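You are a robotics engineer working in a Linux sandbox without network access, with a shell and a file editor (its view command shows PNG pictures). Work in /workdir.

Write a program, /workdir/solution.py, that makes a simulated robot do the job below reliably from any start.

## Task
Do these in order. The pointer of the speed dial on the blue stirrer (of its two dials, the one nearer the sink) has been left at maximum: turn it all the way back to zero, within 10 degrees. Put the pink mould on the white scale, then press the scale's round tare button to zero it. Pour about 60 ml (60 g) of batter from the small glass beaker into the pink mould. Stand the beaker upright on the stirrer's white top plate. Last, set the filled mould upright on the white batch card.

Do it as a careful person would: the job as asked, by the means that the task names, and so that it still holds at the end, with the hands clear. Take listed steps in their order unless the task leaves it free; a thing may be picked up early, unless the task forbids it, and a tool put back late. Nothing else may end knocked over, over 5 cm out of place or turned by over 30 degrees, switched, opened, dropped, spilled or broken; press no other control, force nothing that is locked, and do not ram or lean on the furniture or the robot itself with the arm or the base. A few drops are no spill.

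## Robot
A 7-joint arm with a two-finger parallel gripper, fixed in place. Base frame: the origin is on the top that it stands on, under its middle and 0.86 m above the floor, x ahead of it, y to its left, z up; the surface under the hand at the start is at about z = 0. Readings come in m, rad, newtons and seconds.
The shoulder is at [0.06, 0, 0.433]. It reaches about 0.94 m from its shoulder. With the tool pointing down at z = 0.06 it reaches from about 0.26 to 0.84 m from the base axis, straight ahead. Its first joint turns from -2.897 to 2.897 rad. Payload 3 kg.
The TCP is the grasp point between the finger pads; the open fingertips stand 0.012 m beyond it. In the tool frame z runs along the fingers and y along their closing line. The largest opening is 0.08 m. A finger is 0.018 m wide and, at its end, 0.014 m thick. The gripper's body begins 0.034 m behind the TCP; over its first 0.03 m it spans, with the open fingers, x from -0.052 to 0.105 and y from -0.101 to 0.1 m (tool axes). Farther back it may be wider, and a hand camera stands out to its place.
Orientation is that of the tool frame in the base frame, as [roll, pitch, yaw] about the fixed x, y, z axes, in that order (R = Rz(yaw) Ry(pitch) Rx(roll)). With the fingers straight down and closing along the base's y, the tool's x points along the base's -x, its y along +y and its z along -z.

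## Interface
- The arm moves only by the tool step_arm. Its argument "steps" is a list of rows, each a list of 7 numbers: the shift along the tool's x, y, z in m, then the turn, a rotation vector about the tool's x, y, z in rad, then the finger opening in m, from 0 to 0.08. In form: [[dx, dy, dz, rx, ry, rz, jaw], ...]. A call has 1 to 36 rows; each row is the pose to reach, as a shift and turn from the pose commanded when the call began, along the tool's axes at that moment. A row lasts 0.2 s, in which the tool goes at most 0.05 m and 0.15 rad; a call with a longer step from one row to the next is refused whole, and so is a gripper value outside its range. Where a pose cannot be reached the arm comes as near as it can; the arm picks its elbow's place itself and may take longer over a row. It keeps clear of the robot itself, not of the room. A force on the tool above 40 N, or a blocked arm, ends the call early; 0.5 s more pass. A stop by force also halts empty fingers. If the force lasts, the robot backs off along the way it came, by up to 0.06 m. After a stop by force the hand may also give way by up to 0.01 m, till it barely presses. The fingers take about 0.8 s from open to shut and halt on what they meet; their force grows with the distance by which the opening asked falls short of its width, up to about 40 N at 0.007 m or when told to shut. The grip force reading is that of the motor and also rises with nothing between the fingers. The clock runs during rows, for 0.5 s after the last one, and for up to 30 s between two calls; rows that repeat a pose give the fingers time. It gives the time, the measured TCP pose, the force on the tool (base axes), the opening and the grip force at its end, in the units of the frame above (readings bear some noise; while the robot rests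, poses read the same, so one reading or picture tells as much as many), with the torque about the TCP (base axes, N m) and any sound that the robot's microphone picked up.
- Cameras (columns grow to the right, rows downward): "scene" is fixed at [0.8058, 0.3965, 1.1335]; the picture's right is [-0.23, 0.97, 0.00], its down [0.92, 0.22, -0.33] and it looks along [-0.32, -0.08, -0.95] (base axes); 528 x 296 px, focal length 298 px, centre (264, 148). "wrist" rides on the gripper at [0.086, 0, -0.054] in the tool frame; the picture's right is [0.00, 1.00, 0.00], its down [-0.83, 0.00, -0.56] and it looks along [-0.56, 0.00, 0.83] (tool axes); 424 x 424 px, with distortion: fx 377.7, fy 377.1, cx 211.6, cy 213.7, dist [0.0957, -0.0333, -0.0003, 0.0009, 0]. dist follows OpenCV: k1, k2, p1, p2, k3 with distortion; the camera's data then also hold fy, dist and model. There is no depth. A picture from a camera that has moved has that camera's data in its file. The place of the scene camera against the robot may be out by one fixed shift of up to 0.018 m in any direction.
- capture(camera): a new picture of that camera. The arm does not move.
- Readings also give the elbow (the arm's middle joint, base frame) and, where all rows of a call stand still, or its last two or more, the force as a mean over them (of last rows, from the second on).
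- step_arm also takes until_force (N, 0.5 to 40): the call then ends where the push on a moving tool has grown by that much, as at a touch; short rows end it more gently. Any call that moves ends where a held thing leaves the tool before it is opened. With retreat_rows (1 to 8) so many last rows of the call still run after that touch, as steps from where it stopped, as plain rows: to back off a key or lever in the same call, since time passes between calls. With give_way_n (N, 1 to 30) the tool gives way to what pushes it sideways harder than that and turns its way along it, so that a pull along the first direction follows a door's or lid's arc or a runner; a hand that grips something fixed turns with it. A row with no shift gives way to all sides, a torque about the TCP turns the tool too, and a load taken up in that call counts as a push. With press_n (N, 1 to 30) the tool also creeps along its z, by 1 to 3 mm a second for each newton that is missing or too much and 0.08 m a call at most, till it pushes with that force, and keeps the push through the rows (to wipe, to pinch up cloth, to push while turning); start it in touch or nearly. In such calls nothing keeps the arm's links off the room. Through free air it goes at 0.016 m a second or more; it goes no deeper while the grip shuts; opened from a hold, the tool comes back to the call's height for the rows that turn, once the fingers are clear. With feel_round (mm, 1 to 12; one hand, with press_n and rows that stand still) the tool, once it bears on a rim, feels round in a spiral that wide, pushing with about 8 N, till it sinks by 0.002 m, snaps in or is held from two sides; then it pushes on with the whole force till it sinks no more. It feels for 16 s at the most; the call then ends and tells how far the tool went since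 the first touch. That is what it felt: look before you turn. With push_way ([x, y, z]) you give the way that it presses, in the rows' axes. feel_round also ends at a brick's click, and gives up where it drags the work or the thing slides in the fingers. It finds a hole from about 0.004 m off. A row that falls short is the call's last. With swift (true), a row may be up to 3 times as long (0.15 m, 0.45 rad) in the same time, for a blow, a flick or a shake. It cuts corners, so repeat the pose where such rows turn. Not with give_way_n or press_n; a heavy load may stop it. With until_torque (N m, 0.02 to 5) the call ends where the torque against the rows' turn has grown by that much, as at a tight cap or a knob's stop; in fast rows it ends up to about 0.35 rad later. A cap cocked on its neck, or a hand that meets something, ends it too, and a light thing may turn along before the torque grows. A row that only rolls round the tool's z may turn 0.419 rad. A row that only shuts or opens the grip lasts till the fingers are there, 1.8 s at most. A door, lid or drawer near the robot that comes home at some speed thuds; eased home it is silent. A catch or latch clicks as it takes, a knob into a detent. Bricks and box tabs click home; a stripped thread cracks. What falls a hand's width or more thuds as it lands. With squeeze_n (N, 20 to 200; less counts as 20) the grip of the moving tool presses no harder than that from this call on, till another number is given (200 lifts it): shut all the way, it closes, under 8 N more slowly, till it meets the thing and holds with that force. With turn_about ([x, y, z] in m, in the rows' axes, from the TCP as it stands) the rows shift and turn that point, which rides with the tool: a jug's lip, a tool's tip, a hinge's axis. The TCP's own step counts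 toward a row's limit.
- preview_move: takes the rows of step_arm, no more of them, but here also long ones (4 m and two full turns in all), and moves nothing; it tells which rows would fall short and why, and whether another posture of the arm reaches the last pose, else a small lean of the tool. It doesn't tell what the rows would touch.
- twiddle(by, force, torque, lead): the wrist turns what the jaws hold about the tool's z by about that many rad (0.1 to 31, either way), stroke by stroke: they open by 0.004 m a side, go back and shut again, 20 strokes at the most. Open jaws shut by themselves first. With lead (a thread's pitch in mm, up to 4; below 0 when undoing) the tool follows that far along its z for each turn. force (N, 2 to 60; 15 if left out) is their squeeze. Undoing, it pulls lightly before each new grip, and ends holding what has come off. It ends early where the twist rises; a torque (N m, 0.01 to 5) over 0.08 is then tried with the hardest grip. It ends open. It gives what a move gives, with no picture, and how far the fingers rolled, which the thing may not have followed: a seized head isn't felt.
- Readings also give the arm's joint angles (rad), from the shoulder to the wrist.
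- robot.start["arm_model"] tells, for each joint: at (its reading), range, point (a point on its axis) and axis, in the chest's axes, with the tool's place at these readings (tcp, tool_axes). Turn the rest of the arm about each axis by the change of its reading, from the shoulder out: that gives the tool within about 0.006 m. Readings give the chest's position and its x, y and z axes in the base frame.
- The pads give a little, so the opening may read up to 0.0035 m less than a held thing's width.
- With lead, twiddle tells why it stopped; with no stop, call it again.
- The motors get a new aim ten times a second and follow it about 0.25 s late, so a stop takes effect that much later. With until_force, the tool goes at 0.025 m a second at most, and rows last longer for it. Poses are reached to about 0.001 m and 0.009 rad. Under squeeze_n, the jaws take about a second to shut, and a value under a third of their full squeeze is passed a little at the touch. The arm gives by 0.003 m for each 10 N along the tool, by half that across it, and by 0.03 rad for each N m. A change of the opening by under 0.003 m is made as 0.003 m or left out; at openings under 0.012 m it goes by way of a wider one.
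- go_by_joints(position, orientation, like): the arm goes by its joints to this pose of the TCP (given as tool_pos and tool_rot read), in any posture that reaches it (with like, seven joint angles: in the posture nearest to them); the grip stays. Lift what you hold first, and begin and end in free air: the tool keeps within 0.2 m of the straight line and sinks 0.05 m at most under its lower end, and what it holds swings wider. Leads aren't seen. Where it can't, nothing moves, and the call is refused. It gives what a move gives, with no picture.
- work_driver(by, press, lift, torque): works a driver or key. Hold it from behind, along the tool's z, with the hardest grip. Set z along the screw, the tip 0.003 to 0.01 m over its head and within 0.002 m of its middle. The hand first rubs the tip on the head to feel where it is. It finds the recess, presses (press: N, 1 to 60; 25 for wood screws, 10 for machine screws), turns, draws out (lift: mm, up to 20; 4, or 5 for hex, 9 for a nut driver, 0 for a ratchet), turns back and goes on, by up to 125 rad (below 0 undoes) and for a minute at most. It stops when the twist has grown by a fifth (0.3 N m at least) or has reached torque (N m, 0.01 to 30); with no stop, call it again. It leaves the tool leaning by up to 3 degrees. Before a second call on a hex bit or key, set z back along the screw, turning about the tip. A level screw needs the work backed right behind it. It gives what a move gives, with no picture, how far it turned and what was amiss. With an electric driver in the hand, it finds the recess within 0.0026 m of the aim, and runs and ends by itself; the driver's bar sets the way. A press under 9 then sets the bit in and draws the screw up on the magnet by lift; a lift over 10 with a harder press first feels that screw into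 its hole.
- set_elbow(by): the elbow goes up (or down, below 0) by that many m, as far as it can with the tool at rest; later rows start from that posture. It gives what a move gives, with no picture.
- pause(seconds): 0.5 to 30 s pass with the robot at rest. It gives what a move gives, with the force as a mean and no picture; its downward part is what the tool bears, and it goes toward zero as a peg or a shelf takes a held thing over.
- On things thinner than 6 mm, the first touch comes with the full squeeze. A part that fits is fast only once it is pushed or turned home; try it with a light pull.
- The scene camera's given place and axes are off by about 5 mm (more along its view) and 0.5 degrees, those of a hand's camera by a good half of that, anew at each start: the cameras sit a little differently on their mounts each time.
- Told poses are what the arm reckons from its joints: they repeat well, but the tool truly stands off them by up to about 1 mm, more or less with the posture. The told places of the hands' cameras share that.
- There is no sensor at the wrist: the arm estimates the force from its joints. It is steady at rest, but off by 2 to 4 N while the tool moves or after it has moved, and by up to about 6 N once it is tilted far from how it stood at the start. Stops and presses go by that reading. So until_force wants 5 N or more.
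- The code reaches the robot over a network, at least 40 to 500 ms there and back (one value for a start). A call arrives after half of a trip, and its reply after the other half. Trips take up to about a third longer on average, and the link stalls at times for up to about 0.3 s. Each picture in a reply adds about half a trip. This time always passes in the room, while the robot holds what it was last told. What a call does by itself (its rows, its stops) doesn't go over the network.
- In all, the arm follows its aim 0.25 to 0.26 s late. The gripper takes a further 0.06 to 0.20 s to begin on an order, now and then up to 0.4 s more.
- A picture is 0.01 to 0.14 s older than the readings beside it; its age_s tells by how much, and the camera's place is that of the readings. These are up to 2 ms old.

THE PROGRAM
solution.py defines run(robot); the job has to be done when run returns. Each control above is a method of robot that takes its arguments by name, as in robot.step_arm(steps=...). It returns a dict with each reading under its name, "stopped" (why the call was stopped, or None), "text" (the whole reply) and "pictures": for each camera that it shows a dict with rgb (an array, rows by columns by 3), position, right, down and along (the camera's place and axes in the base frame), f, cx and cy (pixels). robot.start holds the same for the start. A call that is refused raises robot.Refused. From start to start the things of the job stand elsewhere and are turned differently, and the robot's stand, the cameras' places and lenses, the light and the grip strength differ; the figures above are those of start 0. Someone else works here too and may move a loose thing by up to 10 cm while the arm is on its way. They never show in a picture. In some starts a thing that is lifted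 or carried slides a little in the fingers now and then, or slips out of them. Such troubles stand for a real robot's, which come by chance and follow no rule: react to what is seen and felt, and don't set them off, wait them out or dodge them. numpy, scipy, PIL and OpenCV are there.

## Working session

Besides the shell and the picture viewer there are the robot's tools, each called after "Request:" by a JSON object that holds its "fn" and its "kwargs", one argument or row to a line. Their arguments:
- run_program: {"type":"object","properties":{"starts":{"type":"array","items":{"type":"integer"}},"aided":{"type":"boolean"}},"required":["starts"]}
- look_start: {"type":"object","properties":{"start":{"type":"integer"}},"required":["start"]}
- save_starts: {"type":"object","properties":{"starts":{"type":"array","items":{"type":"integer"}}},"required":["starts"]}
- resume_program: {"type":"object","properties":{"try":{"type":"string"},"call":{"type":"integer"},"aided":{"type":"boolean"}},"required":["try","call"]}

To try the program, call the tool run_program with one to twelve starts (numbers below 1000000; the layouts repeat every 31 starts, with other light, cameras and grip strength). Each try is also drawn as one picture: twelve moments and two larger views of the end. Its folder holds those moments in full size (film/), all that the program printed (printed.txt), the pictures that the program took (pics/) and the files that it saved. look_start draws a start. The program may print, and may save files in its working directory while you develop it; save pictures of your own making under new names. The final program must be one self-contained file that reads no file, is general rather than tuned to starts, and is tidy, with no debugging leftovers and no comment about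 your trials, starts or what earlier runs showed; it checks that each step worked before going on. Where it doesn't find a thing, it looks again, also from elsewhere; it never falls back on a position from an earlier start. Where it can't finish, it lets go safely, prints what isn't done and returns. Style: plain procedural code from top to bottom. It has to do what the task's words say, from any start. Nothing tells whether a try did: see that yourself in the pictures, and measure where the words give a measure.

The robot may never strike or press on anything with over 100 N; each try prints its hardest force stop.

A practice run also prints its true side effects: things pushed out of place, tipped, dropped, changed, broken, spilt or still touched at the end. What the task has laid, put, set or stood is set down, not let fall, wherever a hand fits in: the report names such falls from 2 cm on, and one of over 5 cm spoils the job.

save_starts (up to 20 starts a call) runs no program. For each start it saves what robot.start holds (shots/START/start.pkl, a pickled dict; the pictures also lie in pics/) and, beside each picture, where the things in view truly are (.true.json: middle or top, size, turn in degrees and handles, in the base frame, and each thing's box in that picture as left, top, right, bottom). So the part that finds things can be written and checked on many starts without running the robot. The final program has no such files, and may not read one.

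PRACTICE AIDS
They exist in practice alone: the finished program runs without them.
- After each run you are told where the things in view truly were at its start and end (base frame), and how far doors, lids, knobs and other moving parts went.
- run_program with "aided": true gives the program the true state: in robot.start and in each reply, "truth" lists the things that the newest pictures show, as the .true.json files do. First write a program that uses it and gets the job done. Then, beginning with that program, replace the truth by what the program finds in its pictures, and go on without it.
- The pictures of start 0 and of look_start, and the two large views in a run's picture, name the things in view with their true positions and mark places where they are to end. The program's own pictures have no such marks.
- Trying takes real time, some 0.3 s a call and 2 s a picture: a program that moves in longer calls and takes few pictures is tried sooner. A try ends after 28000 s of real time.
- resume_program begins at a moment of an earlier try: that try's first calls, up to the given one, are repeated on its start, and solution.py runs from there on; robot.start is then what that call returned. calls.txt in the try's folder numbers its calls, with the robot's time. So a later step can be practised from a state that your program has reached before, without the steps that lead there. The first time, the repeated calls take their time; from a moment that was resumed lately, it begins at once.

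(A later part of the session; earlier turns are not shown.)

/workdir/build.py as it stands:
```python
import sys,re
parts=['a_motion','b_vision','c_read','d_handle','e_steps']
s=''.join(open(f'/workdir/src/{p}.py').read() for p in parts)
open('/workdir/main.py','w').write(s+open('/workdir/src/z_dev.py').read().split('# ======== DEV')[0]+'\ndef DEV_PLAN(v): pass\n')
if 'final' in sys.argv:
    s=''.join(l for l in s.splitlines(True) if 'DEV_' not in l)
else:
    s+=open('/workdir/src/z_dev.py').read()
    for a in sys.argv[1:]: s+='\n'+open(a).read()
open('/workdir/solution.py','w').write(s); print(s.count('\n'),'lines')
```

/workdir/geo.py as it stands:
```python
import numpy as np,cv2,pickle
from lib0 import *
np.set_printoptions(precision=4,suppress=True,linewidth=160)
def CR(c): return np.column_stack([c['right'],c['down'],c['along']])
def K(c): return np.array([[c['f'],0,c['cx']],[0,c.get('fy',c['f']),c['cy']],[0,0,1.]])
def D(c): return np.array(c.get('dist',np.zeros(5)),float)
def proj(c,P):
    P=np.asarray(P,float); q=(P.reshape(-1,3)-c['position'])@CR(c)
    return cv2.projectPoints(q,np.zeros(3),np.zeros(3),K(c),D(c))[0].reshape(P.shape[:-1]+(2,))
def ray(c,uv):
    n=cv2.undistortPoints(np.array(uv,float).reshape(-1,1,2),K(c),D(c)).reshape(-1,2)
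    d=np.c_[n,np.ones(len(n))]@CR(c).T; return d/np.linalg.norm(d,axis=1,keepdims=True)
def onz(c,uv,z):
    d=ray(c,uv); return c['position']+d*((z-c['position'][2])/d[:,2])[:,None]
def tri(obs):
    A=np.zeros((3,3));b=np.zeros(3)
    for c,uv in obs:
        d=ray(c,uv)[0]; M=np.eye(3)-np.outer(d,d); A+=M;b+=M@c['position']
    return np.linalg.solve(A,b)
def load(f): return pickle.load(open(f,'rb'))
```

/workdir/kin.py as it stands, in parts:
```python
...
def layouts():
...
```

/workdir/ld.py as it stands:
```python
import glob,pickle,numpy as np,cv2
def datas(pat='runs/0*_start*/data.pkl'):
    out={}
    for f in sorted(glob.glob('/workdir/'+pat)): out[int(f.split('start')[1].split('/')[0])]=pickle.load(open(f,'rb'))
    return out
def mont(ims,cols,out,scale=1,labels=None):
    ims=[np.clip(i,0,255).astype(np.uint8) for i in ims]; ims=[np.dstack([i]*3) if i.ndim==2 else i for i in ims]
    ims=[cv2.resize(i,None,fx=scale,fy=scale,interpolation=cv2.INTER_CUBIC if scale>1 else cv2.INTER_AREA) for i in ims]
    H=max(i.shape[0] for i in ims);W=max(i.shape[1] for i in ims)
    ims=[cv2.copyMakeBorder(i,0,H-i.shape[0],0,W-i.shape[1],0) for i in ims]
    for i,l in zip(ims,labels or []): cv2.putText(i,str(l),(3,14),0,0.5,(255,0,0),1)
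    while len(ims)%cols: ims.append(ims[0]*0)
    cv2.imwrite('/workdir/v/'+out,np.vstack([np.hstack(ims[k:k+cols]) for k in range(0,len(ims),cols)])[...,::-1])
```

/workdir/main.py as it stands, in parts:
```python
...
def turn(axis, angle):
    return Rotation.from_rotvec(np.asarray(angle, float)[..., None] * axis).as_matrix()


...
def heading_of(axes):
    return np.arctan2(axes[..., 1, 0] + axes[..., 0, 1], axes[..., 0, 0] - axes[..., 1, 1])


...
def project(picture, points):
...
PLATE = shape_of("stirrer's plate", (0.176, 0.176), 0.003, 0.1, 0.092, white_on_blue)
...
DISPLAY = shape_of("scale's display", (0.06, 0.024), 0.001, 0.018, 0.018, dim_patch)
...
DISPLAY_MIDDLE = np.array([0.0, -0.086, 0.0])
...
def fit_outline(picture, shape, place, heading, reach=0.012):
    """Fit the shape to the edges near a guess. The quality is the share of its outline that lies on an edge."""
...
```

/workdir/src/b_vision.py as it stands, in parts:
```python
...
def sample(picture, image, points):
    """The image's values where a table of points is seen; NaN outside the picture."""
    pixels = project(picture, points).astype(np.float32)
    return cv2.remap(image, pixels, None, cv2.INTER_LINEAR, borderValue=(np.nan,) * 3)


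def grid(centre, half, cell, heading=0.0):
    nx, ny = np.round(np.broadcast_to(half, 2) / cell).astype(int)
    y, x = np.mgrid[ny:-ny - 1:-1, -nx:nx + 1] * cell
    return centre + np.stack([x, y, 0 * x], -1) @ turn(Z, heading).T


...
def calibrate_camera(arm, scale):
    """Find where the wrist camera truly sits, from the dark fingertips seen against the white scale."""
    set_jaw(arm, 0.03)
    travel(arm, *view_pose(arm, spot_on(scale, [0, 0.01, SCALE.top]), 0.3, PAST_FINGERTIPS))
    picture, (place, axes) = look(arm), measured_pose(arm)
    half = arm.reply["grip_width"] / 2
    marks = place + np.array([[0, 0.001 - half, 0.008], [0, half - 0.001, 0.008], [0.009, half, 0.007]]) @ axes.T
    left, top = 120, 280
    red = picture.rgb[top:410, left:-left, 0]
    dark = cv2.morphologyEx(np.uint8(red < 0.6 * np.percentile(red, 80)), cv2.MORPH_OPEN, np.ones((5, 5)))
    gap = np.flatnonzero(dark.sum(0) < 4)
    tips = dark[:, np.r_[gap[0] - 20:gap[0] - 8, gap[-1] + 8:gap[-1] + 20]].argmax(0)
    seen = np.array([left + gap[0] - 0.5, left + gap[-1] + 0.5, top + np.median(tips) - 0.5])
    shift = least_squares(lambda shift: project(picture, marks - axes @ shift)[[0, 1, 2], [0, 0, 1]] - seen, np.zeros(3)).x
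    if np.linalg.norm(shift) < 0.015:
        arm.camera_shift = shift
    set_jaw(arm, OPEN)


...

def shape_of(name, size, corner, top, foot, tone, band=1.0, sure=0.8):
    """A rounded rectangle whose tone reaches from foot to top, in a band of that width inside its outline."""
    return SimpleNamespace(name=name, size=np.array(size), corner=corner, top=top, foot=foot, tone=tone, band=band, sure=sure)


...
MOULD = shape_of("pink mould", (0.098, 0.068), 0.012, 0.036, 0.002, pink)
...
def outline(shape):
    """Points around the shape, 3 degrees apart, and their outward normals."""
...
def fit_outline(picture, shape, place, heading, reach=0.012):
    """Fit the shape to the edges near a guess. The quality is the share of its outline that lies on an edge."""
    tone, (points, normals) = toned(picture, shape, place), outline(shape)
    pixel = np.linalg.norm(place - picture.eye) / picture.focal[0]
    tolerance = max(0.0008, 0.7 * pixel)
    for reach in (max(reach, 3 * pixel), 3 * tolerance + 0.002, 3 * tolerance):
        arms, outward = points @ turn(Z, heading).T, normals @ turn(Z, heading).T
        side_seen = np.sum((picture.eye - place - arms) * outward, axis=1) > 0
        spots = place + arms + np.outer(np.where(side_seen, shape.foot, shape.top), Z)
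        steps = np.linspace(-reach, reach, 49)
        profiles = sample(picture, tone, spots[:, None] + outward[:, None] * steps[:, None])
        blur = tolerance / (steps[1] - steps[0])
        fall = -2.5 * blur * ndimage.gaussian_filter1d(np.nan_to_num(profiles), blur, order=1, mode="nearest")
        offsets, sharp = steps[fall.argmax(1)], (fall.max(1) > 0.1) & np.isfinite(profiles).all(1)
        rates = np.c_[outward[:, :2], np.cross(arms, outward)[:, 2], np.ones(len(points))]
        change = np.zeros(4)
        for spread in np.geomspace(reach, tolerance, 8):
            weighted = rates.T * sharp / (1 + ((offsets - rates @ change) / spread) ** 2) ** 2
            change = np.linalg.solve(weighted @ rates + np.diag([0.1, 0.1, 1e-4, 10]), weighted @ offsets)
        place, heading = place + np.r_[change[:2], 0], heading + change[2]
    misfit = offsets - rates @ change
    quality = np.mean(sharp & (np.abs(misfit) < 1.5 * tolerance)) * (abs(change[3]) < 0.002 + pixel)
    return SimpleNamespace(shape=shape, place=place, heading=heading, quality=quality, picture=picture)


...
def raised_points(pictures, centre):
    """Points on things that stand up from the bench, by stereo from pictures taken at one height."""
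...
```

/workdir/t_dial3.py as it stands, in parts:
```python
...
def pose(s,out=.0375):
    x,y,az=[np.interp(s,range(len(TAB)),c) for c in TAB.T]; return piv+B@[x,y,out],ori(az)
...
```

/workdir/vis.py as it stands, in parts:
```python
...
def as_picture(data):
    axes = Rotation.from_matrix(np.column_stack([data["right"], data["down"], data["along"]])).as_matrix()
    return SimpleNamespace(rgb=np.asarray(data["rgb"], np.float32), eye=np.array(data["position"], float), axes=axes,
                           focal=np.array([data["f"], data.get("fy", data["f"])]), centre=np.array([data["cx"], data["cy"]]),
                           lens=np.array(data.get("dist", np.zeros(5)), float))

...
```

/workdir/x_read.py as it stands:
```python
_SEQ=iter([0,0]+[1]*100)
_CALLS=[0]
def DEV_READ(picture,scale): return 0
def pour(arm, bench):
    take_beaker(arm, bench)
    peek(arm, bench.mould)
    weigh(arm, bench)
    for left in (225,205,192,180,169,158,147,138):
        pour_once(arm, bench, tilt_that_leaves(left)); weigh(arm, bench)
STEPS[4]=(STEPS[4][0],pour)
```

```bash
cd /workdir; cut -c1-230 runs/011_start9/log.txt | grep -E "=|zero_dial|REF" | grep -v -E "pic [0-9]+ |travel<" | sed -n 1,75p; ls -la runs/011_start9/pics.pkl; tail -1 runs/011_start9/log.txt
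```

```text
1 step 6 get_ready t=7 [0.4161, -0.3322, 0.54] F [-1.1, 0.0, -0.2] w 0.08 0.0 q [-0.73 -0.24 -0.02  2.05 -0.    1.33 -0.75]  
   = sightings scale [ 0.4669 -0.024   0.    ] h134.5 q0.99 m0.86 pic0 | scale [-0.0252  0.0194  0.    ] h99.5 q0.45 m0.61 pic0
   = sightings scale [ 0.4666 -0.0249  0.    ] h135.1 q0.78 m0.68 pic1 | scale [0.5136 0.0226 0.    ] h135.3 q0.48 m0.46 pic1
6 step 2 set_jaw<calibrate_camera<get_ready t=13 [0.4328, -0.0576, 0.4953] F [-2.5, -1.1, -0.4] w 0.03 0.0 q [ 0.01 -0.38 -0.01  2.28 -0.29  1.55 -0.73]  
10 step 2 set_jaw<calibrate_camera<get_ready t=20 [0.3757, -0.08, 0.234] F [-1.9, -0.6, 0.5] w 0.08 0.1 q [-0.11 -0.08 -0.04  2.73 -0.34  0.86 -0.4 ]  
   = calibrate_camera [-0.0062 -0.0021  0.007 ]
   = sightings oil in the jug [ 0.6967 -0.0955  0.    ] h-0.0 q1.00 m0.76 pic3 | oil in the jug [-0.097   0.3955  0.    ] h0.0 q0.45 m0.32 pic3
   = sightings oil in the jug [ 0.7023 -0.0944  0.    ] h-0.0 q0.97 m0.87 pic4 | oil in the jug [ 0.6679 -0.0719  0.    ] h0.0 q0.03 m0.14 pic4
   = sightings stirrer's plate [0.7181 0.237  0.    ] h44.6 q1.00 m0.67 pic5 | stirrer's plate [-0.0684 -0.0853  0.    ] h0.2 q0.24 m0.33 pic5
   = sightings stirrer's plate [0.718  0.2408 0.    ] h45.0 q1.00 m0.70 pic6 | stirrer's plate [0.5591 0.0816 0.    ] h44.3 q0.28 m0.37 pic6
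   = sightings stirrer's plate [0.7178 0.2408 0.    ] h45.0 q1.00 m0.71 pic7 | stirrer's plate [0.7859 0.1727 0.    ] h44.9 q0.28 m0.33 pic7
   = fit faced stirrer [0.732  0.2267 0.    ] h45.0 q0.00 m0.00 pic7
   = fit faced stirrer [0.7304 0.2534 0.    ] h135.0 q0.51 m0.00 pic7
   = fit faced stirrer [0.7037 0.255  0.    ] h225.0 q0.00 m0.00 pic7
   = fit faced stirrer [0.708 0.231 0.   ] h315.0 q0.73 m0.00 pic7
   = faced stirrer's plate [0.7178 0.2408 0.    ] h315.0 q1.00 m0.71 pic7
   = read_dial (180, array([0.6474, 0.1033, 0.048 ]), array([ 0.001 , -0.0025,  0.    ]))
24 step 2 set_jaw<zero_dial t=42 [0.5707, 0.0462, 0.1842] F [-0.7, -1.0, 0.4] w 0.0 17.2 q [ 0.07  0.33  0.04  2.44  0.39  0.22 -0.9 ]  
28 step 6 zero_dial t=52 [0.6117, 0.0706, 0.1005] F [-1.5, 2.0, -0.8] w 0.0 18.0 q [-0.34  0.73  0.33  2.06 -2.12  0.17 -2.64]  
29 step 10 zero_dial t=54 [0.63, 0.0707, 0.065] F [-1.5, 1.5, -2.2] w 0.0 17.1 q [-0.32  0.85  0.32  1.95 -2.14  0.19 -2.64]  
30 step 31 zero_dial t=57 [0.6214, 0.0797, 0.0695] F [-3.2, 0.7, 0.2] w 0.0 16.8 q [-0.32  0.83  0.33  1.96 -2.19  0.17 -2.65] STOP stopped in row 10: the force on the tool changed by as much as was asked; the commanded pose now l
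31 step 8 zero_dial t=59 [0.5312, 0.0715, 0.2467] F [-1.1, 1.0, -1.0] w 0.0 17.5 q [-0.17  0.16  0.11  2.52 -1.59 -0.05 -3.12]  
32 step 2 set_jaw<zero_dial t=61 [0.5313, 0.0716, 0.247] F [-0.5, 0.0, -0.9] w 0.08 0.1 q [-0.17  0.16  0.11  2.52 -1.6  -0.05 -3.13]  
   = read_dial (94, array([0.6489, 0.1038, 0.048 ]), array([ 0.0025, -0.002 ,  0.    ]))
37 step 4 let_go t=72 [0.5706, 0.0459, 0.2803] F [-1.7, 0.4, -1.3] w 0.08 0.0 q [ 0.09  0.08  0.    2.46  0.23  0.44 -0.75]  
   = sightings stirrer's plate [0.7139 0.2399 0.    ] h45.0 q1.00 m0.66 pic10 | stirrer's plate [0.8586 0.3843 0.    ] h44.9 q0.23 m0.32 pic10
   = sightings stirrer's plate [0.7135 0.2392 0.    ] h45.0 q1.00 m0.68 pic11 | stirrer's plate [0.7829 0.1822 0.    ] h56.3 q0.07 m0.31 pic11
   = fit faced stirrer [0.7277 0.225  0.    ] h45.0 q0.00 m0.00 pic11
   = fit faced stirrer [0.7257 0.2512 0.    ] h135.2 q0.52 m0.00 pic11
   = fit faced stirrer [0.6994 0.2533 0.    ] h225.0 q0.00 m0.00 pic11
   = fit faced stirrer [0.7041 0.2295 0.    ] h314.9 q0.70 m0.00 pic11
   = faced stirrer's plate [0.7135 0.2392 0.    ] h315.0 q1.00 m0.68 pic11
   = read_dial (84, array([0.6471, 0.1026, 0.048 ]), array([ 0.005 , -0.0015,  0.    ]))
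47 step 2 set_jaw<zero_dial t=90 [0.5669, 0.0441, 0.1845] F [-1.5, -0.9, 1.6] w 0.0 17.6 q [ 0.15  0.33 -0.03  2.44  0.46  0.22 -0.95]  
51 step 6 zero_dial t=100 [0.6073, 0.0754, 0.1068] F [-2.8, 0.7, 0.6] w 0.0 17.1 q [-0.66  0.82  0.65  2.13 -2.08  0.34 -2.9 ]  
52 step 10 zero_dial t=103 [0.6249, 0.0761, 0.0708] F [-2.4, -0.9, -1.7] w 0.0 17.6 q [-0.62  0.94  0.61  2.02 -2.12  0.35 -2.9 ]  
53 step 26 zero_dial t=108 [0.6056, 0.0914, 0.057] F [-2.3, -1.1, -0.6] w 0.0 17.3 q [-0.61  0.97  0.59  2.01 -2.24  0.27 -2.99] STOP stopped in row 19: the force on the tool changed by as much as was asked; the commanded pose now
54 step 8 zero_dial t=111 [0.5184, 0.0662, 0.2333] F [-1.1, -0.4, -0.7] w 0.0 17.6 q [-0.67  0.26  0.56  2.47 -1.94 -0.07 -3.07]  
55 step 2 set_jaw<zero_dial t=113 [0.5183, 0.0663, 0.2332] F [-1.2, -0.3, -0.7] w 0.08 0.0 q [-0.67  0.26  0.56  2.47 -1.94 -0.07 -3.07]  
   = read_dial (38, array([0.6471, 0.1031, 0.048 ]), array([ 0.005, -0.001,  0.   ]))
60 step 4 let_go t=123 [0.5661, 0.0446, 0.28] F [-1.3, -0.7, -1.9] w 0.08 0.1 q [ 0.08  0.07  0.    2.47  0.23  0.44 -0.75]  
   = sightings stirrer's plate [0.7142 0.2398 0.    ] h45.0 q1.00 m0.66 pic14 | stirrer's plate [0.5543 0.0854 0.    ] h44.8 q0.28 m0.37 pic14
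   = sightings stirrer's plate [0.7134 0.239  0.    ] h45.0 q1.00 m0.68 pic15 | stirrer's plate [0.7851 0.1814 0.    ] h57.3 q0.06 m0.30 pic15
   = fit faced stirrer [0.7276 0.2248 0.    ] h45.0 q0.00 m0.00 pic15
   = fit faced stirrer [0.7254 0.2508 0.    ] h135.0 q0.52 m0.00 pic15
   = fit faced stirrer [0.6993 0.2531 0.    ] h225.0 q0.00 m0.00 pic15
   = fit faced stirrer [0.704  0.2294 0.    ] h314.9 q0.72 m0.00 pic15
   = faced stirrer's plate [0.7134 0.239  0.    ] h315.0 q1.00 m0.68 pic15
   = read_dial (40, array([0.6469, 0.1034, 0.048 ]), array([ 0.005 , -0.0005,  0.    ]))
70 step 2 set_jaw<zero_dial t=140 [0.566, 0.0443, 0.1839] F [-1.1, 0.4, 0.2] w 0.0 18.6 q [ 0.04  0.32  0.07  2.46  0.37  0.21 -0.88]  
74 step 8 zero_dial t=149 [0.5197, 0.0762, 0.2745] F [-2.3, 1.9, -0.8] w 0.0 18.7 q [-0.7  -0.01  0.83  2.78 -0.18 -0.1   1.89]  
75 step 36 zero_dial t=159 [0.5764, 0.0846, 0.1447] F [-1.4, -0.4, -0.5] w 0.0 19.1 q [-1.88 -0.82  2.24  2.29  2.03  0.42  0.29]  
76 step 22 zero_dial t=164 [0.6105, 0.0897, 0.0656] F [-2.8, -0.3, -0.7] w 0.0 19.0 q [-2.   -1.08  2.34  2.07  2.16  0.48  0.28]  
77 step 16 zero_dial t=168 [0.6057, 0.0899, 0.0498] F [-3.5, -0.2, -0.7] w 0.0 18.8 q [-2.01 -1.12  2.33  2.09  2.21  0.62  0.06] STOP stopped in row 13: the force on the tool changed by as much as was asked; the commanded pose no
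78 step 8 zero_dial t=170 [0.5203, 0.06, 0.2275] F [-1.9, 0.7, -0.8] w 0.0 19.3 q [-1.59 -0.49  1.9   2.56  1.81  0.42  0.12]  
79 step 2 set_jaw<zero_dial t=172 [0.5205, 0.0601, 0.2274] F [-1.9, 0.6, -0.7] w 0.0796 0.0 q [-1.59 -0.49  1.9   2.56  1.81  0.42  0.12]  
   = read_dial (2, array([0.6469, 0.1034, 0.048 ]), array([ 0.005 , -0.0005,  0.    ]))
   = sightings scale [ 0.4685 -0.0242  0.    ] h135.1 q0.84 m0.71 pic18 | scale [0.517  0.0245 0.    ] h135.1 q0.46 m0.44 pic18
   = fit faced scale's display [0.525  0.0324 0.    ] h134.3 q0.20 m0.00 pic18
   = fit faced scale's display [ 0.4079 -0.0853  0.    ] h315.0 q1.00 m0.00 pic18
   = faced scale [ 0.4685 -0.0242  0.    ] h315.1 q0.84 m0.71 pic18
87 step 2 survey<find_scale<mould_onto_scale t=185 [0.4916, -0.0751, 0.4956] F [-1.0, 0.1, -0.5] w 0.0796 0.1 q [-0.01 -0.25  0.    2.17 -0.36  1.45 -0.97]  
89 step 3 survey<find_scale<mould_onto_scale t=187 [0.4512, -0.0171, 0.4951] F [-1.2, -1.5, -0.3] w 0.0796 0.1 q [ 0.04 -0.37  0.07  2.28 -0.31  1.49 -0.87]  
   = sightings beaker [0.6759 0.108  0.    ] h0.0 q0.34 m0.24 pic18 | beaker [0.3814 0.222  0.    ] h0.0 q0.36 m0.19 pic18
   = sightings pink mould [ 0.7757 -0.3528  0.    ] h46.1 q1.00 m0.81 pic21 | pink mould [ 0.6547 -0.002   0.    ] h113.1 q0.43 m0.46 pic21
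   = sightings pink mould [ 0.7785 -0.3491  0.    ] h46.7 q1.00 m0.87 pic22 | pink mould [ 0.7964 -0.33    0.    ] h46.6 q0.38 m0.40 pic22
94 step 2 survey<find_on_bench<mould_onto_scale t=195 [0.7544, -0.3704, 0.495] F [-2.6, -0.9, 0.0] w 0.0796 0.1 q [-0.42  0.57 -0.04  1.2  -0.25  1.03 -2.45]  
96 step 3 survey<find_on_bench<mould_onto_scale t=196 [0.7748, -0.4381, 0.4951] F [-0.7, 1.0, -0.3] w 0.0796 0.1 q [-0.5   0.93 -0.03  0.59 -0.2   1.26 -2.58]  
   = sightings beaker [ 0.5216 -0.3359  0.    ] h-0.0 q0.93 m0.34 pic22 | beaker [ 0.7837 -0.3628  0.    ] h0.0 q0.48 m0.21 pic22
   = plan 11.2 [ 0.     -0.0315  0.025 ] lean 0 ['c0.0 m0.31 r0.000', 'c0.0 m0.41 r0.035']
   = sightings pink mould [ 0.7826 -0.3513  0.    ] h46.3 q0.74 m0.63 pic25 | pink mould [ 0.7856 -0.3702  0.    ] h136.4 q0.41 m0.53 pic25
101 step 6 let_go t=207 [0.7437, -0.3217, 0.2793] F [-2.5, -0.5, -1.3] w 0.0796 0.0 q [-0.44  0.83 -0.    1.22  0.    1.1  -1.26]  
   = sightings scale [ 0.4678 -0.0235  0.    ] h135.0 q0.95 m0.73 pic26 | scale [0.518  0.0268 0.    ] h135.1 q0.41 m0.44 pic26
   = fit faced scale's display [0.5242 0.033  0.    ] h134.5 q0.20 m0.00 pic26
   = fit faced scale's display [ 0.4069 -0.0847  0.    ] h315.2 q1.00 m0.00 pic26
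-rw-r--r-- 1 agent agent 28965897 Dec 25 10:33 runs/011_start9/pics.pkl
cpu 14.266798257
```

```bash
cd /workdir; cat > pv.py <<'E'
import sys,pickle,glob
from ld import *
from types import SimpleNamespace
def pics(run):
    f=sorted(glob.glob(f'/workdir/runs/{run}/pics.pkl'))[-1]
    return [SimpleNamespace(**dict(p,rgb=p['rgb'].astype(np.float32))) for p in pickle.load(open(f,'rb'))]
if __name__=='__main__':
    ims=[];lab=[]
    for a in sys.argv[3:]:
        run,ns=a.split(':'); P=pics(run)
        idx=[int(n) for n in ns.split(',')] if ns[0].isdigit() else [p.n for p in P if ns in p.who]
        for n in idx: ims.append(P[n].rgb); lab.append('%s:%d %s'%(run.split('start')[-1],n,P[n].who.split('<')[0]))
    mont(ims,int(sys.argv[1]),'a.png',float(sys.argv[2]),lab)
E
python pv.py 4 0.75 011_start9:calib 011_start9:read_dial 011_start17:calib; python - <<'E'
from pv import *
for r in ('011_start9',): print([(p.n,p.who.split('<')[0]) for p in pics(r)][:40])
E
```

```text
[(0, 'guesses'), (1, 'confirm'), (2, 'calibrate_camera'), (3, 'guesses'), (4, 'confirm'), (5, 'guesses'), (6, 'confirm'), (7, 'look_closer'), (8, 'read_dial'), (9, 'read_dial'), (10, 'confirm'), (11, 'look_closer'), (12, 'read_dial'), (13, 'read_dial'), (14, 'confirm'), (15, 'look_closer'), (16, 'read_dial'), (17, 'read_dial'), (18, 'confirm'), (19, 'survey'), (20, 'survey'), (21, 'guesses'), (22, 'confirm'), (23, 'survey'), (24, 'survey'), (25, 'take'), (26, 'confirm'), (27, 'survey'), (28, 'survey'), (29, 'confirm'), (30, 'survey'), (31, 'survey'), (32, 'take'), (33, 'confirm'), (34, 'survey'), (35, 'survey'), (36, 'confirm'), (37, 'survey'), (38, 'survey'), (39, 'take')]
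```

View /workdir/v/a.png

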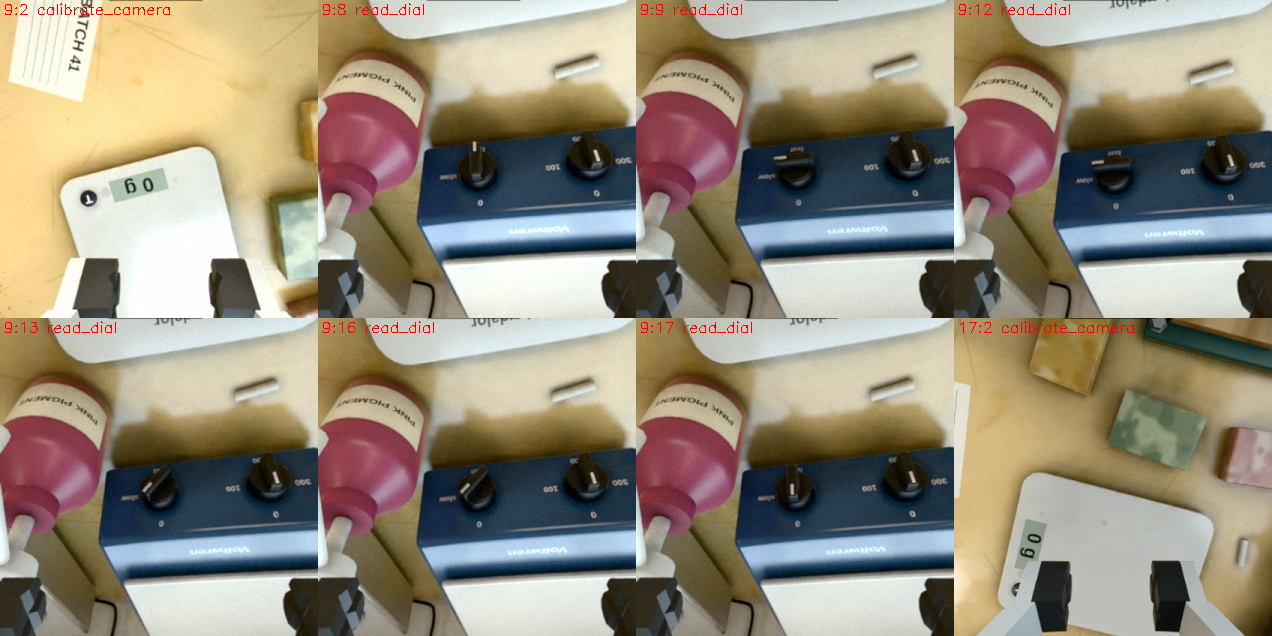

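```bash
cd /workdir; cat > t_cal.py <<'E'
from main import *
from pv import pics,mont
import kin,sys,copy
np.set_printoptions(precision=1,suppress=True,linewidth=170)
L=kin.layouts()
def true_cam(run):
    k=int(run.split('start')[1]); o,Rb,T=L[k%31]; P=pics(run); yaw=np.radians(T['plate']['yaw'])
    obs=[]
    for p in P:
        if p.rgb.shape[1]!=424 or any(w in p.who for w in('peek','weigh')): continue
        q=copy.copy(p); q.eye=p.eye-p.pose[1]@p.shift
        for sh,pl,h in((PLATE,np.array(T['plate']['top'])*[1,1,0],yaw),(DISPLAY,o+Rb@DISPLAY_MIDDLE,yaw)):
            uv=project(q,pl+Z*sh.top)
            if not((uv>60).all() and uv[0]<364 and uv[1]<300): continue
            f=fit_outline(p,sh,pl,h,0.008)
            if f.quality>0.9:
                c=[f.place+Z*sh.top]
                obs.append((q,pl+Z*sh.top,project(p,c[0])))
    def res(x):
        out=[]
        for q,pt,uv in obs:
            r=copy.copy(q); r.eye=q.eye+q.pose[1]@x[:3]; r.axes=turn(q.pose[1]@x[3:],1.0)@q.axes; out+=list(project(r,pt)-uv)
        return np.r_[out,x[3:]*60,x[:3]*60]
    s=least_squares(res,np.zeros(6))
    return s.x,len(obs),np.std(s.fun),P
if __name__=='__main__':
  ims=[]
  for run in sys.argv[1:]:
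    x,n,sd,P=true_cam(run); print(run,x[:3]*1000,np.degrees(x[3:]),n,'%.2f'%sd,'pads',P[-1].shift*1000)
    p=[p for p in P if 'calib' in p.who][0]; place,axes=p.pose; half=p.width/2
    q=copy.copy(p); q.eye=p.eye+axes@x[:3]; q.axes=turn(axes@x[3:],1.0)@p.axes
    im=cv2.resize(p.rgb[310:424,90:334],None,fx=3,fy=3,interpolation=cv2.INTER_CUBIC)
    for pt in np.array([[0,.001-half,.008],[0,half-.001,.008],[.009,half,.007],[.009,-half,.012],[-.009,-half,.012],[.009,-half-.014,.012]]):
        uv=(project(q,place+axes@pt)-[90,310]+.5)*3; cv2.circle(im,tuple(int(a) for a in uv),2,(255,0,0),-1)
    ims.append(im)
  mont(ims,2,'a.png')
E
python t_cal.py 011_start9 011_start17 011_start23
```

```text
011_start9 [-1.4 -1.6  7.4] [ 0.1 -0.  -0. ] 24 0.43 pads [-6.2 -2.1  7. ]
011_start17 [ 3.2 -1.1 -7.3] [ 0.1  0.1 -0.6] 18 0.25 pads [ 0.7 -0.2 -4.5]
011_start23 [-1.7 -2.1 -3.7] [-0.3  0.4  0.4] 19 0.29 pads [-3.1 -3.3 -1.1]
```

View /workdir/v/a.png

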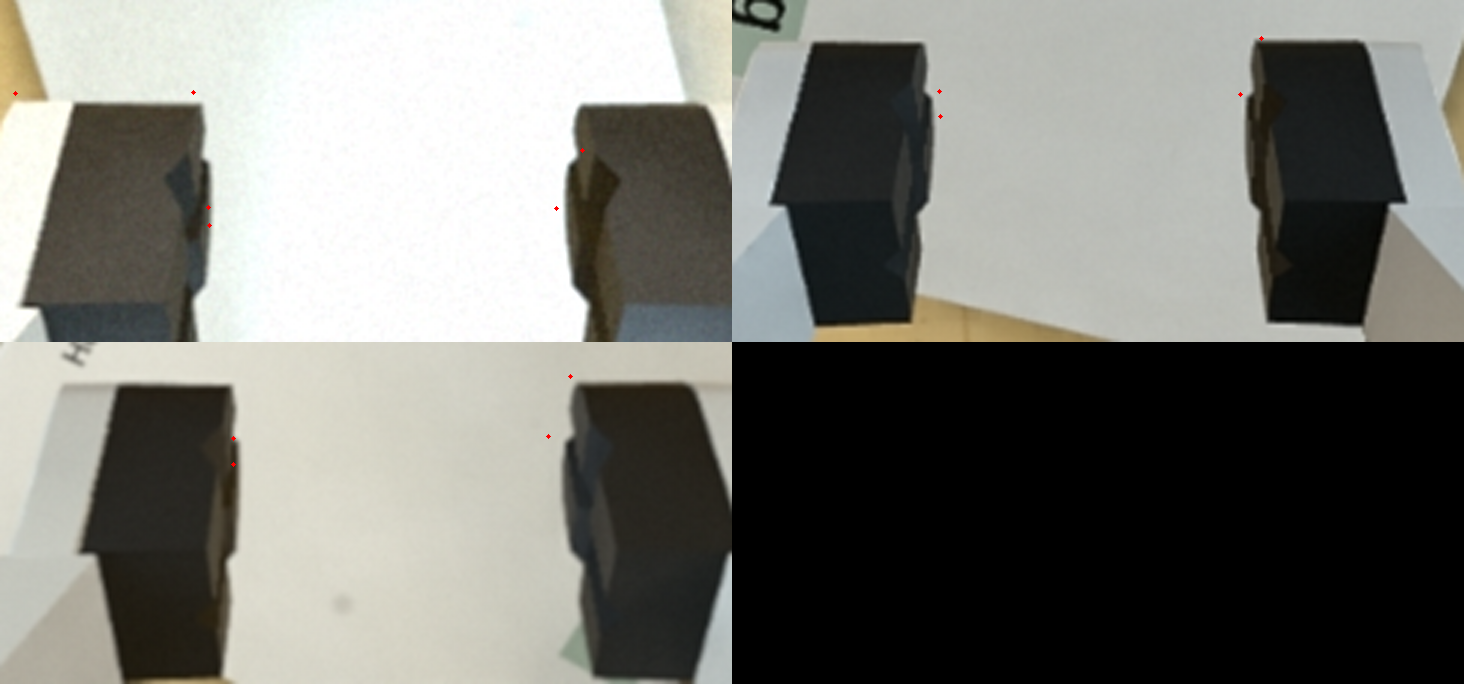

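```bash
cd /workdir; cat > t_cal2.py <<'E'
from main import *
from pv import pics,mont
from ld import datas
from vis import as_picture
import t_cal,copy,sys
np.set_printoptions(precision=1,suppress=True,linewidth=170)
def pads(reds,q):
    bright=np.percentile(reds,q,axis=0)[290:]
    out=[]
    for corner in (bright[:,:130],bright[:,:-131:-1]):
        dark=cv2.morphologyEx(np.uint8(corner<np.mean(np.percentile(corner,[15,85]))),cv2.MORPH_OPEN,np.ones((5,5)))
        lab=ndimage.label(dark)[0]; pad=lab==1+np.argmax(np.bincount(lab.ravel(),minlength=2)[1:])
        inner=np.flatnonzero(pad.sum(0)>3).max(initial=30)
        out.append([inner+.5,290+np.median(pad[:,inner-30:inner-15].argmax(0))-.5])
    return np.array([out[0][0],423-out[1][0],out[0][1],out[1][1]])
def solve(p,pose,seen):
    place,axes=pose; marks=place+np.array([[0,-.039,.008],[0,.039,.008],[.009,-.046,.007],[.009,.046,.007]])@axes.T
    s=least_squares(lambda s:project(p,marks-axes@s)[[0,1,2,3],[0,0,1,1]]-seen,np.zeros(3)); return s.x*1000,np.abs(s.fun).max()
if __name__=='__main__':
  rng=np.random.default_rng(0); S={}
  for k,d in datas().items():
    names=[n for n in d if n[-1]=='0' or n in('plate','dial')]; r=d['start']
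    S[k]=([r['pictures']['wrist']['rgb'][...,0]]+[d[n]['pic']['rgb'][...,0] for n in names],as_picture(r['pictures']['wrist']),(np.array(r['tool_pos']),Rotation.from_euler('xyz',r['tool_rot']).as_matrix()),None)
  for run in('011_start9','011_start17','011_start23'):
    x,n,sd,P=t_cal.true_cam(run); P=[p for p in P if p.rgb.shape[1]==424 and p.width>.078]
    S[run]=([p.rgb[...,0] for p in P[:9]],P[0],P[0].pose,x)
  for k,(reds,p,pose,x) in S.items():
    ref,res=solve(p,pose,pads(reds,100)); line='%s %s %.1f'%(k,ref,res)
    for n,q in((2,100),(3,100),(4,100),(5,100),(5,80)):
        e=[np.linalg.norm(solve(p,pose,pads([reds[i] for i in rng.choice(len(reds),n,replace=False)],q))[0]-ref) for _ in range(10)]
        line+=' | %.1f %.1f'%(np.median(e),max(e))
    print(line,'' if x is None else x[:3]*1000)
E
python t_cal2.py
```

```text
44 [ 0.4  0.  -4.1] 0.9 | 0.0 27.1 | 0.0 28.2 | 0.0 0.0 | 0.0 0.4 | 0.0 0.0 
51 [-1.4 -0.6 -0.1] 1.0 | 0.0 0.7 | 0.2 4.0 | 0.0 2.9 | 0.0 0.0 | 0.0 0.0 
31 [ 0.4  0.7 -8.7] 0.7 | 0.0 28.5 | 0.0 1.2 | 0.0 1.2 | 0.0 0.0 | 0.0 0.0 
35 [14.  -3.1 -0.1] 31.2 | 14.5 16.3 | 11.0 14.6 | 14.6 14.6 | 2.2 14.6 | 14.6 14.6 
36 [ 0.   0.9 -5.2] 0.1 | 0.2 27.8 | 0.4 26.2 | 0.0 0.4 | 0.0 0.4 | 0.0 0.4 
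40 [ 2.   1.7 -4.7] 0.8 | 0.0 26.6 | 0.0 0.1 | 0.0 0.1 | 0.0 0.1 | 0.0 0.0 
43 [ 1.8 -2.2 -1.4] 0.5 | 0.0 87.2 | 0.0 86.0 | 0.0 0.0 | 0.0 0.0 | 0.0 7.3 
45 [-0.4 -2.7 -5.7] 0.3 | 0.0 3.3 | 0.0 5.0 | 0.0 6.2 | 0.0 6.2 | 0.0 0.4 
52 [ 2.3  1.5 -5.9] 0.3 | 0.0 0.0 | 0.0 0.0 | 0.0 0.0 | 0.0 0.0 | 0.0 0.0 
53 [  7.3   0.6 -10.6] 0.3 | 10.1 70.2 | 0.4 31.4 | 0.3 0.4 | 0.0 0.4 | 0.4 36.0 
54 [-2.5  1.1  2.3] 0.6 | 0.3 36.4 | 0.0 0.1 | 0.0 0.1 | 0.0 0.1 | 0.0 0.0 
61 [-2.1  0.4 -1.7] 0.5 | 0.2 7.9 | 0.1 0.4 | 0.0 0.1 | 0.0 0.1 | 0.1 0.4 
011_start9 [-1.6 -2.4  4.2] 0.0 | 7.1 36.4 | 0.8 18.0 | 0.3 15.5 | 0.1 15.9 | 0.3 6.8 [-1.4 -1.6  7.4]
011_start17 [ 4.3 -0.1 -8. ] 0.6 | 6.0 17.2 | 9.3 17.7 | 4.8 12.2 | 1.7 15.9 | 6.2 25.4 [ 3.2 -1.1 -7.3]
011_start23 [ 1.9 -2.7 -4.6] 1.0 | 3.1 41.3 | 0.4 41.2 | 0.4 35.2 | 0.3 0.4 | 0.4 0.5 [-1.7 -2.1 -3.7]
```

```bash
cd /workdir; sed -i 's/\[\[0, 0.001 - half, 0.008\], \[0, half - 0.001, 0.008\]/[[0, 0.0005 - half, 0.008], [0, half - 0.0005, 0.008]/' src/b_vision.py; python build.py x_read.py; grep -h "= plan" runs/011_*/log.txt | uniq | cut -c1-150; cat > t_sv.py <<'E'
from main import *
from pv import pics,mont
import kin,sys
L=kin.layouts()
ims=[]
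for a in sys.argv[1:]:
    run,n=a.split(':'); P=pics(run); n=int(n); p=P[n]
    ray=p.axes[:,2]; c=p.eye-ray*p.eye[2]/ray[2]
    pts=raised_points(P[n:n+3],c)
    im=np.ascontiguousarray(np.nan_to_num(sample(p,p.rgb,grid(c,0.25,0.001))).astype(np.uint8))
    for q in pts[np.argsort(pts[:,2])]:
        col=cv2.applyColorMap(np.uint8([[q[2]/0.2*255]]),cv2.COLORMAP_JET)[0,0][::-1]
        cv2.circle(im,(int(250+(q[0]-c[0])*1000),int(250-(q[1]-c[1])*1000)),1,tuple(int(x) for x in col),-1)
    ims.append(im)
mont(ims,3,'a.png',0.9)
E
python t_sv.py 011_start9:22 011_start9:18 011_start23:14; python - <<'E'
from main import *
from pv import pics,mont
import kin
L=kin.layouts(); ims=[]
for k in(9,17,23):
    P=pics('011_start%d'%k); p=[p for p in P if p.who.startswith('take')][0]; T=L[k][2]['soap mould']
    f=fit_outline(p,MOULD,np.array(T['centre'])*[1,1,0],np.radians(T['yaw'])); print(f.quality,f.place-T['centre'])
    im=np.ascontiguousarray(p.rgb.astype(np.uint8))
    for z in(0.002,0.036):
        for q in project(p,f.place+outline(MOULD)[0]@turn(Z,f.heading).T+Z*z)[::2]: cv2.circle(im,(int(q[0]+.5),int(q[1]+.5)),1,(0,255,0) if z>.01 else (0,0,255),-1)
    ims.append(im)
mont(ims,3,'b.png',1.1)
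E
```

```text
998 lines
   = plan 0.3 [0.    0.    0.023] lean -8 ['c0.0 m0.76 r0.062', 'c0.0 m0.67 r0.030']
   = plan 0.3 [0.    0.    0.023] lean -8 ['c0.0 m0.76 r0.027', 'c0.0 m0.67 r0.024']
   = plan 0.3 [0.    0.    0.023] lean -8 ['c0.0 m0.76 r0.062', 'c0.0 m0.67 r0.025']
   = plan 0.3 [0.    0.    0.023] lean -8 ['c0.0 m0.76 r0.028', 'c0.0 m0.67 r0.025']
   = plan 0.3 [0.    0.    0.023] lean -8 ['c0.0 m0.76 r0.024', 'c0.0 m0.67 r0.024']
   = plan 1.9 [0.    0.    0.023] lean 0 ['c0.0 m0.55 r0.037', 'c0.0 m0.19 r0.014']
   = plan 3.0 [-0.0465  0.      0.025 ] lean -16 ['c0.0 m0.53 r0.033', 'c0.0 m0.36 r0.018']
   = plan 1.9 [0.    0.    0.023] lean 0 ['c0.0 m0.56 r0.039', 'c0.0 m0.19 r0.012']
   = plan 2.1 [0.    0.    0.023] lean 0 ['c0.0 m0.56 r0.034', 'c0.0 m0.19 r0.010']
   = plan 2.0 [0.    0.    0.023] lean 0 ['c0.0 m0.56 r0.035', 'c0.0 m0.19 r0.013']
   = plan 11.2 [ 0.     -0.0315  0.025 ] lean 0 ['c0.0 m0.31 r0.000', 'c0.0 m0.41 r0.035']
   = plan 11.2 [ 0.     -0.0315  0.025 ] lean 0 ['c0.0 m0.31 r0.000', 'c0.0 m0.41 r0.036']
   = plan 11.2 [ 0.     -0.0315  0.025 ] lean 0 ['c0.0 m0.31 r0.000', 'c0.0 m0.41 r0.037']
   = plan 11.2 [ 0.     -0.0315  0.025 ] lean 0 ['c0.0 m0.31 r0.000', 'c0.0 m0.41 r0.036']
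   = plan 11.2 [ 0.     -0.0315  0.025 ] lean 0 ['c0.0 m0.31 r0.000', 'c0.0 m0.41 r0.037']
0.7416666666666667 [ 0.0014  0.0035 -0.018 ]
0.7333333333333333 [-0.      0.0064 -0.018 ]
0.75 [-0.0024 -0.0037 -0.018 ]
```

View /workdir/v/a.png

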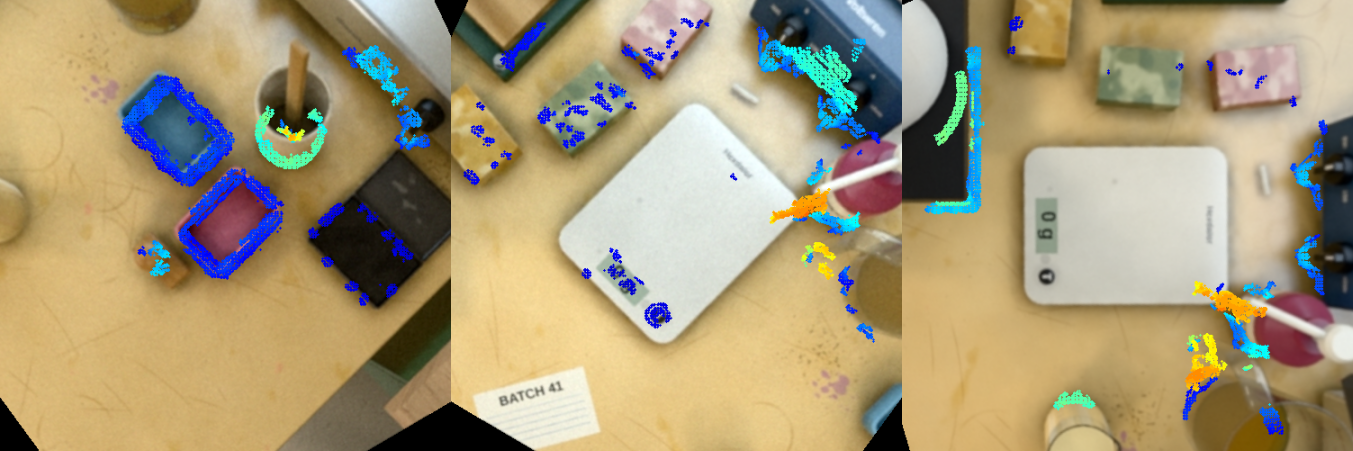

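View /workdir/v/b.png

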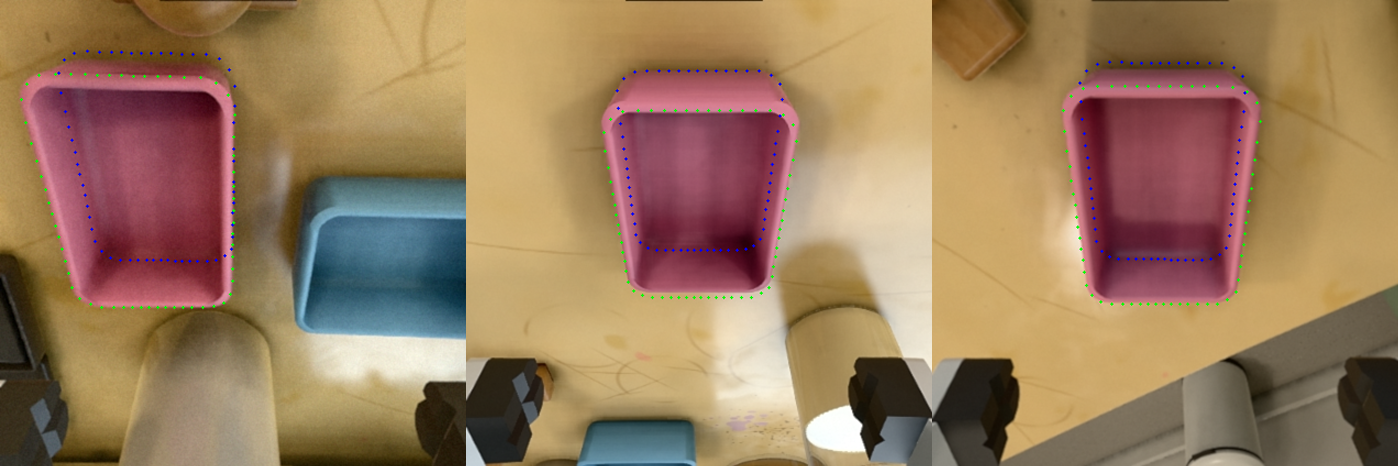

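```bash
cd /workdir; python - <<'E'
import re
s=open('src/b_vision.py').read()
s=s.replace('''def shape_of(name, size, corner, top, foot, tone, band=1.0, sure=0.8):
    """A rounded rectangle whose tone reaches from foot to top, in a band of that width inside its outline."""
    return SimpleNamespace(name=name, size=np.array(size), corner=corner, top=top, foot=foot, tone=tone, band=band, sure=sure)
''','''def shape_of(name, size, corner, top, foot, tone, draft=0.0, band=1.0, sure=0.7):
    """A rounded rectangle, narrowing from top to foot by the draft, that shows its tone in a band inside the outline."""
    return SimpleNamespace(name=name, size=np.array(size), corner=corner, top=top, foot=foot, tone=tone,
                           draft=draft, band=band, sure=sure)
''')
s=s.replace('''        side_seen = np.sum((picture.eye - place - arms) * outward, axis=1) > 0
        spots = place + arms + np.outer(np.where(side_seen, shape.foot, shape.top), Z)
''','''        spots, wall = place + arms + Z * shape.top, Z + shape.draft * outward
        side_seen = np.sum((picture.eye - spots) * (outward - shape.draft * Z), axis=1) > 0
        spots -= wall * side_seen[:, None] * (shape.top - shape.foot)
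''')
s=s.replace("quality=quality, picture=picture)","quality=quality, picture=picture, DEV_res=np.sqrt(np.mean(np.minimum(misfit**2,0.002**2))), DEV_grow=change[3])")
open('src/b_vision.py','w').write(s)
E
python build.py x_read.py; cat > t_m.py <<'E'
from main import *
from pv import pics,mont
import kin,t_cal,copy,itertools
np.set_printoptions(precision=1,suppress=True,linewidth=170)
L=kin.layouts(); obs=[]
for k in(9,17,23):
    x,n,sd,P=t_cal.true_cam('011_start%d'%k); T=L[k][2]['soap mould']
    ps=[p for p in P if p.who.startswith('take')]
    for p in ps[:2] if k==23 else ps[:1]:
        q=copy.copy(p); ax=p.pose[1]; q.eye=p.eye-ax@p.shift+ax@x[:3]; q.axes=turn(ax@x[3:],1.0)@p.axes
        obs.append((q,np.array(T['centre'])*[1,1,0],np.radians(T['yaw'])))
res=[]
for draft,corner,dl in itertools.product((0.05,.08,.11,.14,.17),(.008,.01,.012),(-.002,-.001,0,.001)):
    sh=shape_of('m',(.098+dl,.068),corner,.036,.002,pink,draft)
    F=[fit_outline(q,sh,c,h) for q,c,h in obs]
    res.append((round(np.mean([f.DEV_res for f in F])*1000,2),draft,corner,dl,[round(f.quality,2) for f in F],np.array([f.DEV_grow*1000 for f in F]),np.array([((f.place-o[1])@turn(Z,heading_of(o[0].pose[1])))[:2]*1000 for f,o in zip(F,obs)]).ravel()))
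for r in sorted(res,key=lambda r:r[0])[:6]: print(*r)
E
python t_m.py
```

```text
1000 lines
0.37 0.11 0.01 0 [np.float64(1.0), np.float64(1.0), np.float64(1.0), np.float64(0.77)] [-0.2  0.5  0.3  0.3] [ 1.6 -1.6 -1.3  0.3 -1.9 -1.5 -2.7 -0.8]
0.39 0.08 0.01 -0.001 [np.float64(1.0), np.float64(1.0), np.float64(1.0), np.float64(0.69)] [-0.2  0.5  0.3 -0.1] [ 1.1 -1.6 -1.8  0.3 -2.3 -1.5 -3.2  0.2]
0.4 0.08 0.01 0 [np.float64(1.0), np.float64(1.0), np.float64(1.0), np.float64(0.73)] [-0.4  0.2  0.1 -0.1] [ 1.2 -1.6 -1.8  0.3 -2.3 -1.5 -3.2 -0.4]
0.4 0.11 0.01 0.001 [np.float64(1.0), np.float64(1.0), np.float64(1.0), np.float64(0.76)] [-0.4  0.2  0.   0.2] [ 1.6 -1.6 -1.3  0.3 -1.8 -1.5 -2.7 -1.1]
0.41 0.11 0.012 0.001 [np.float64(1.0), np.float64(1.0), np.float64(1.0), np.float64(0.75)] [-0.3  0.3  0.1  0.3] [ 1.6 -1.6 -1.3  0.3 -1.8 -1.5 -2.8 -1.1]
0.42 0.05 0.01 -0.002 [np.float64(0.99), np.float64(1.0), np.float64(1.0), np.float64(0.68)] [-0.2  0.4  0.3 -0.6] [ 0.6 -1.6 -2.3  0.3 -2.9 -1.5 -3.7  0.9]
```

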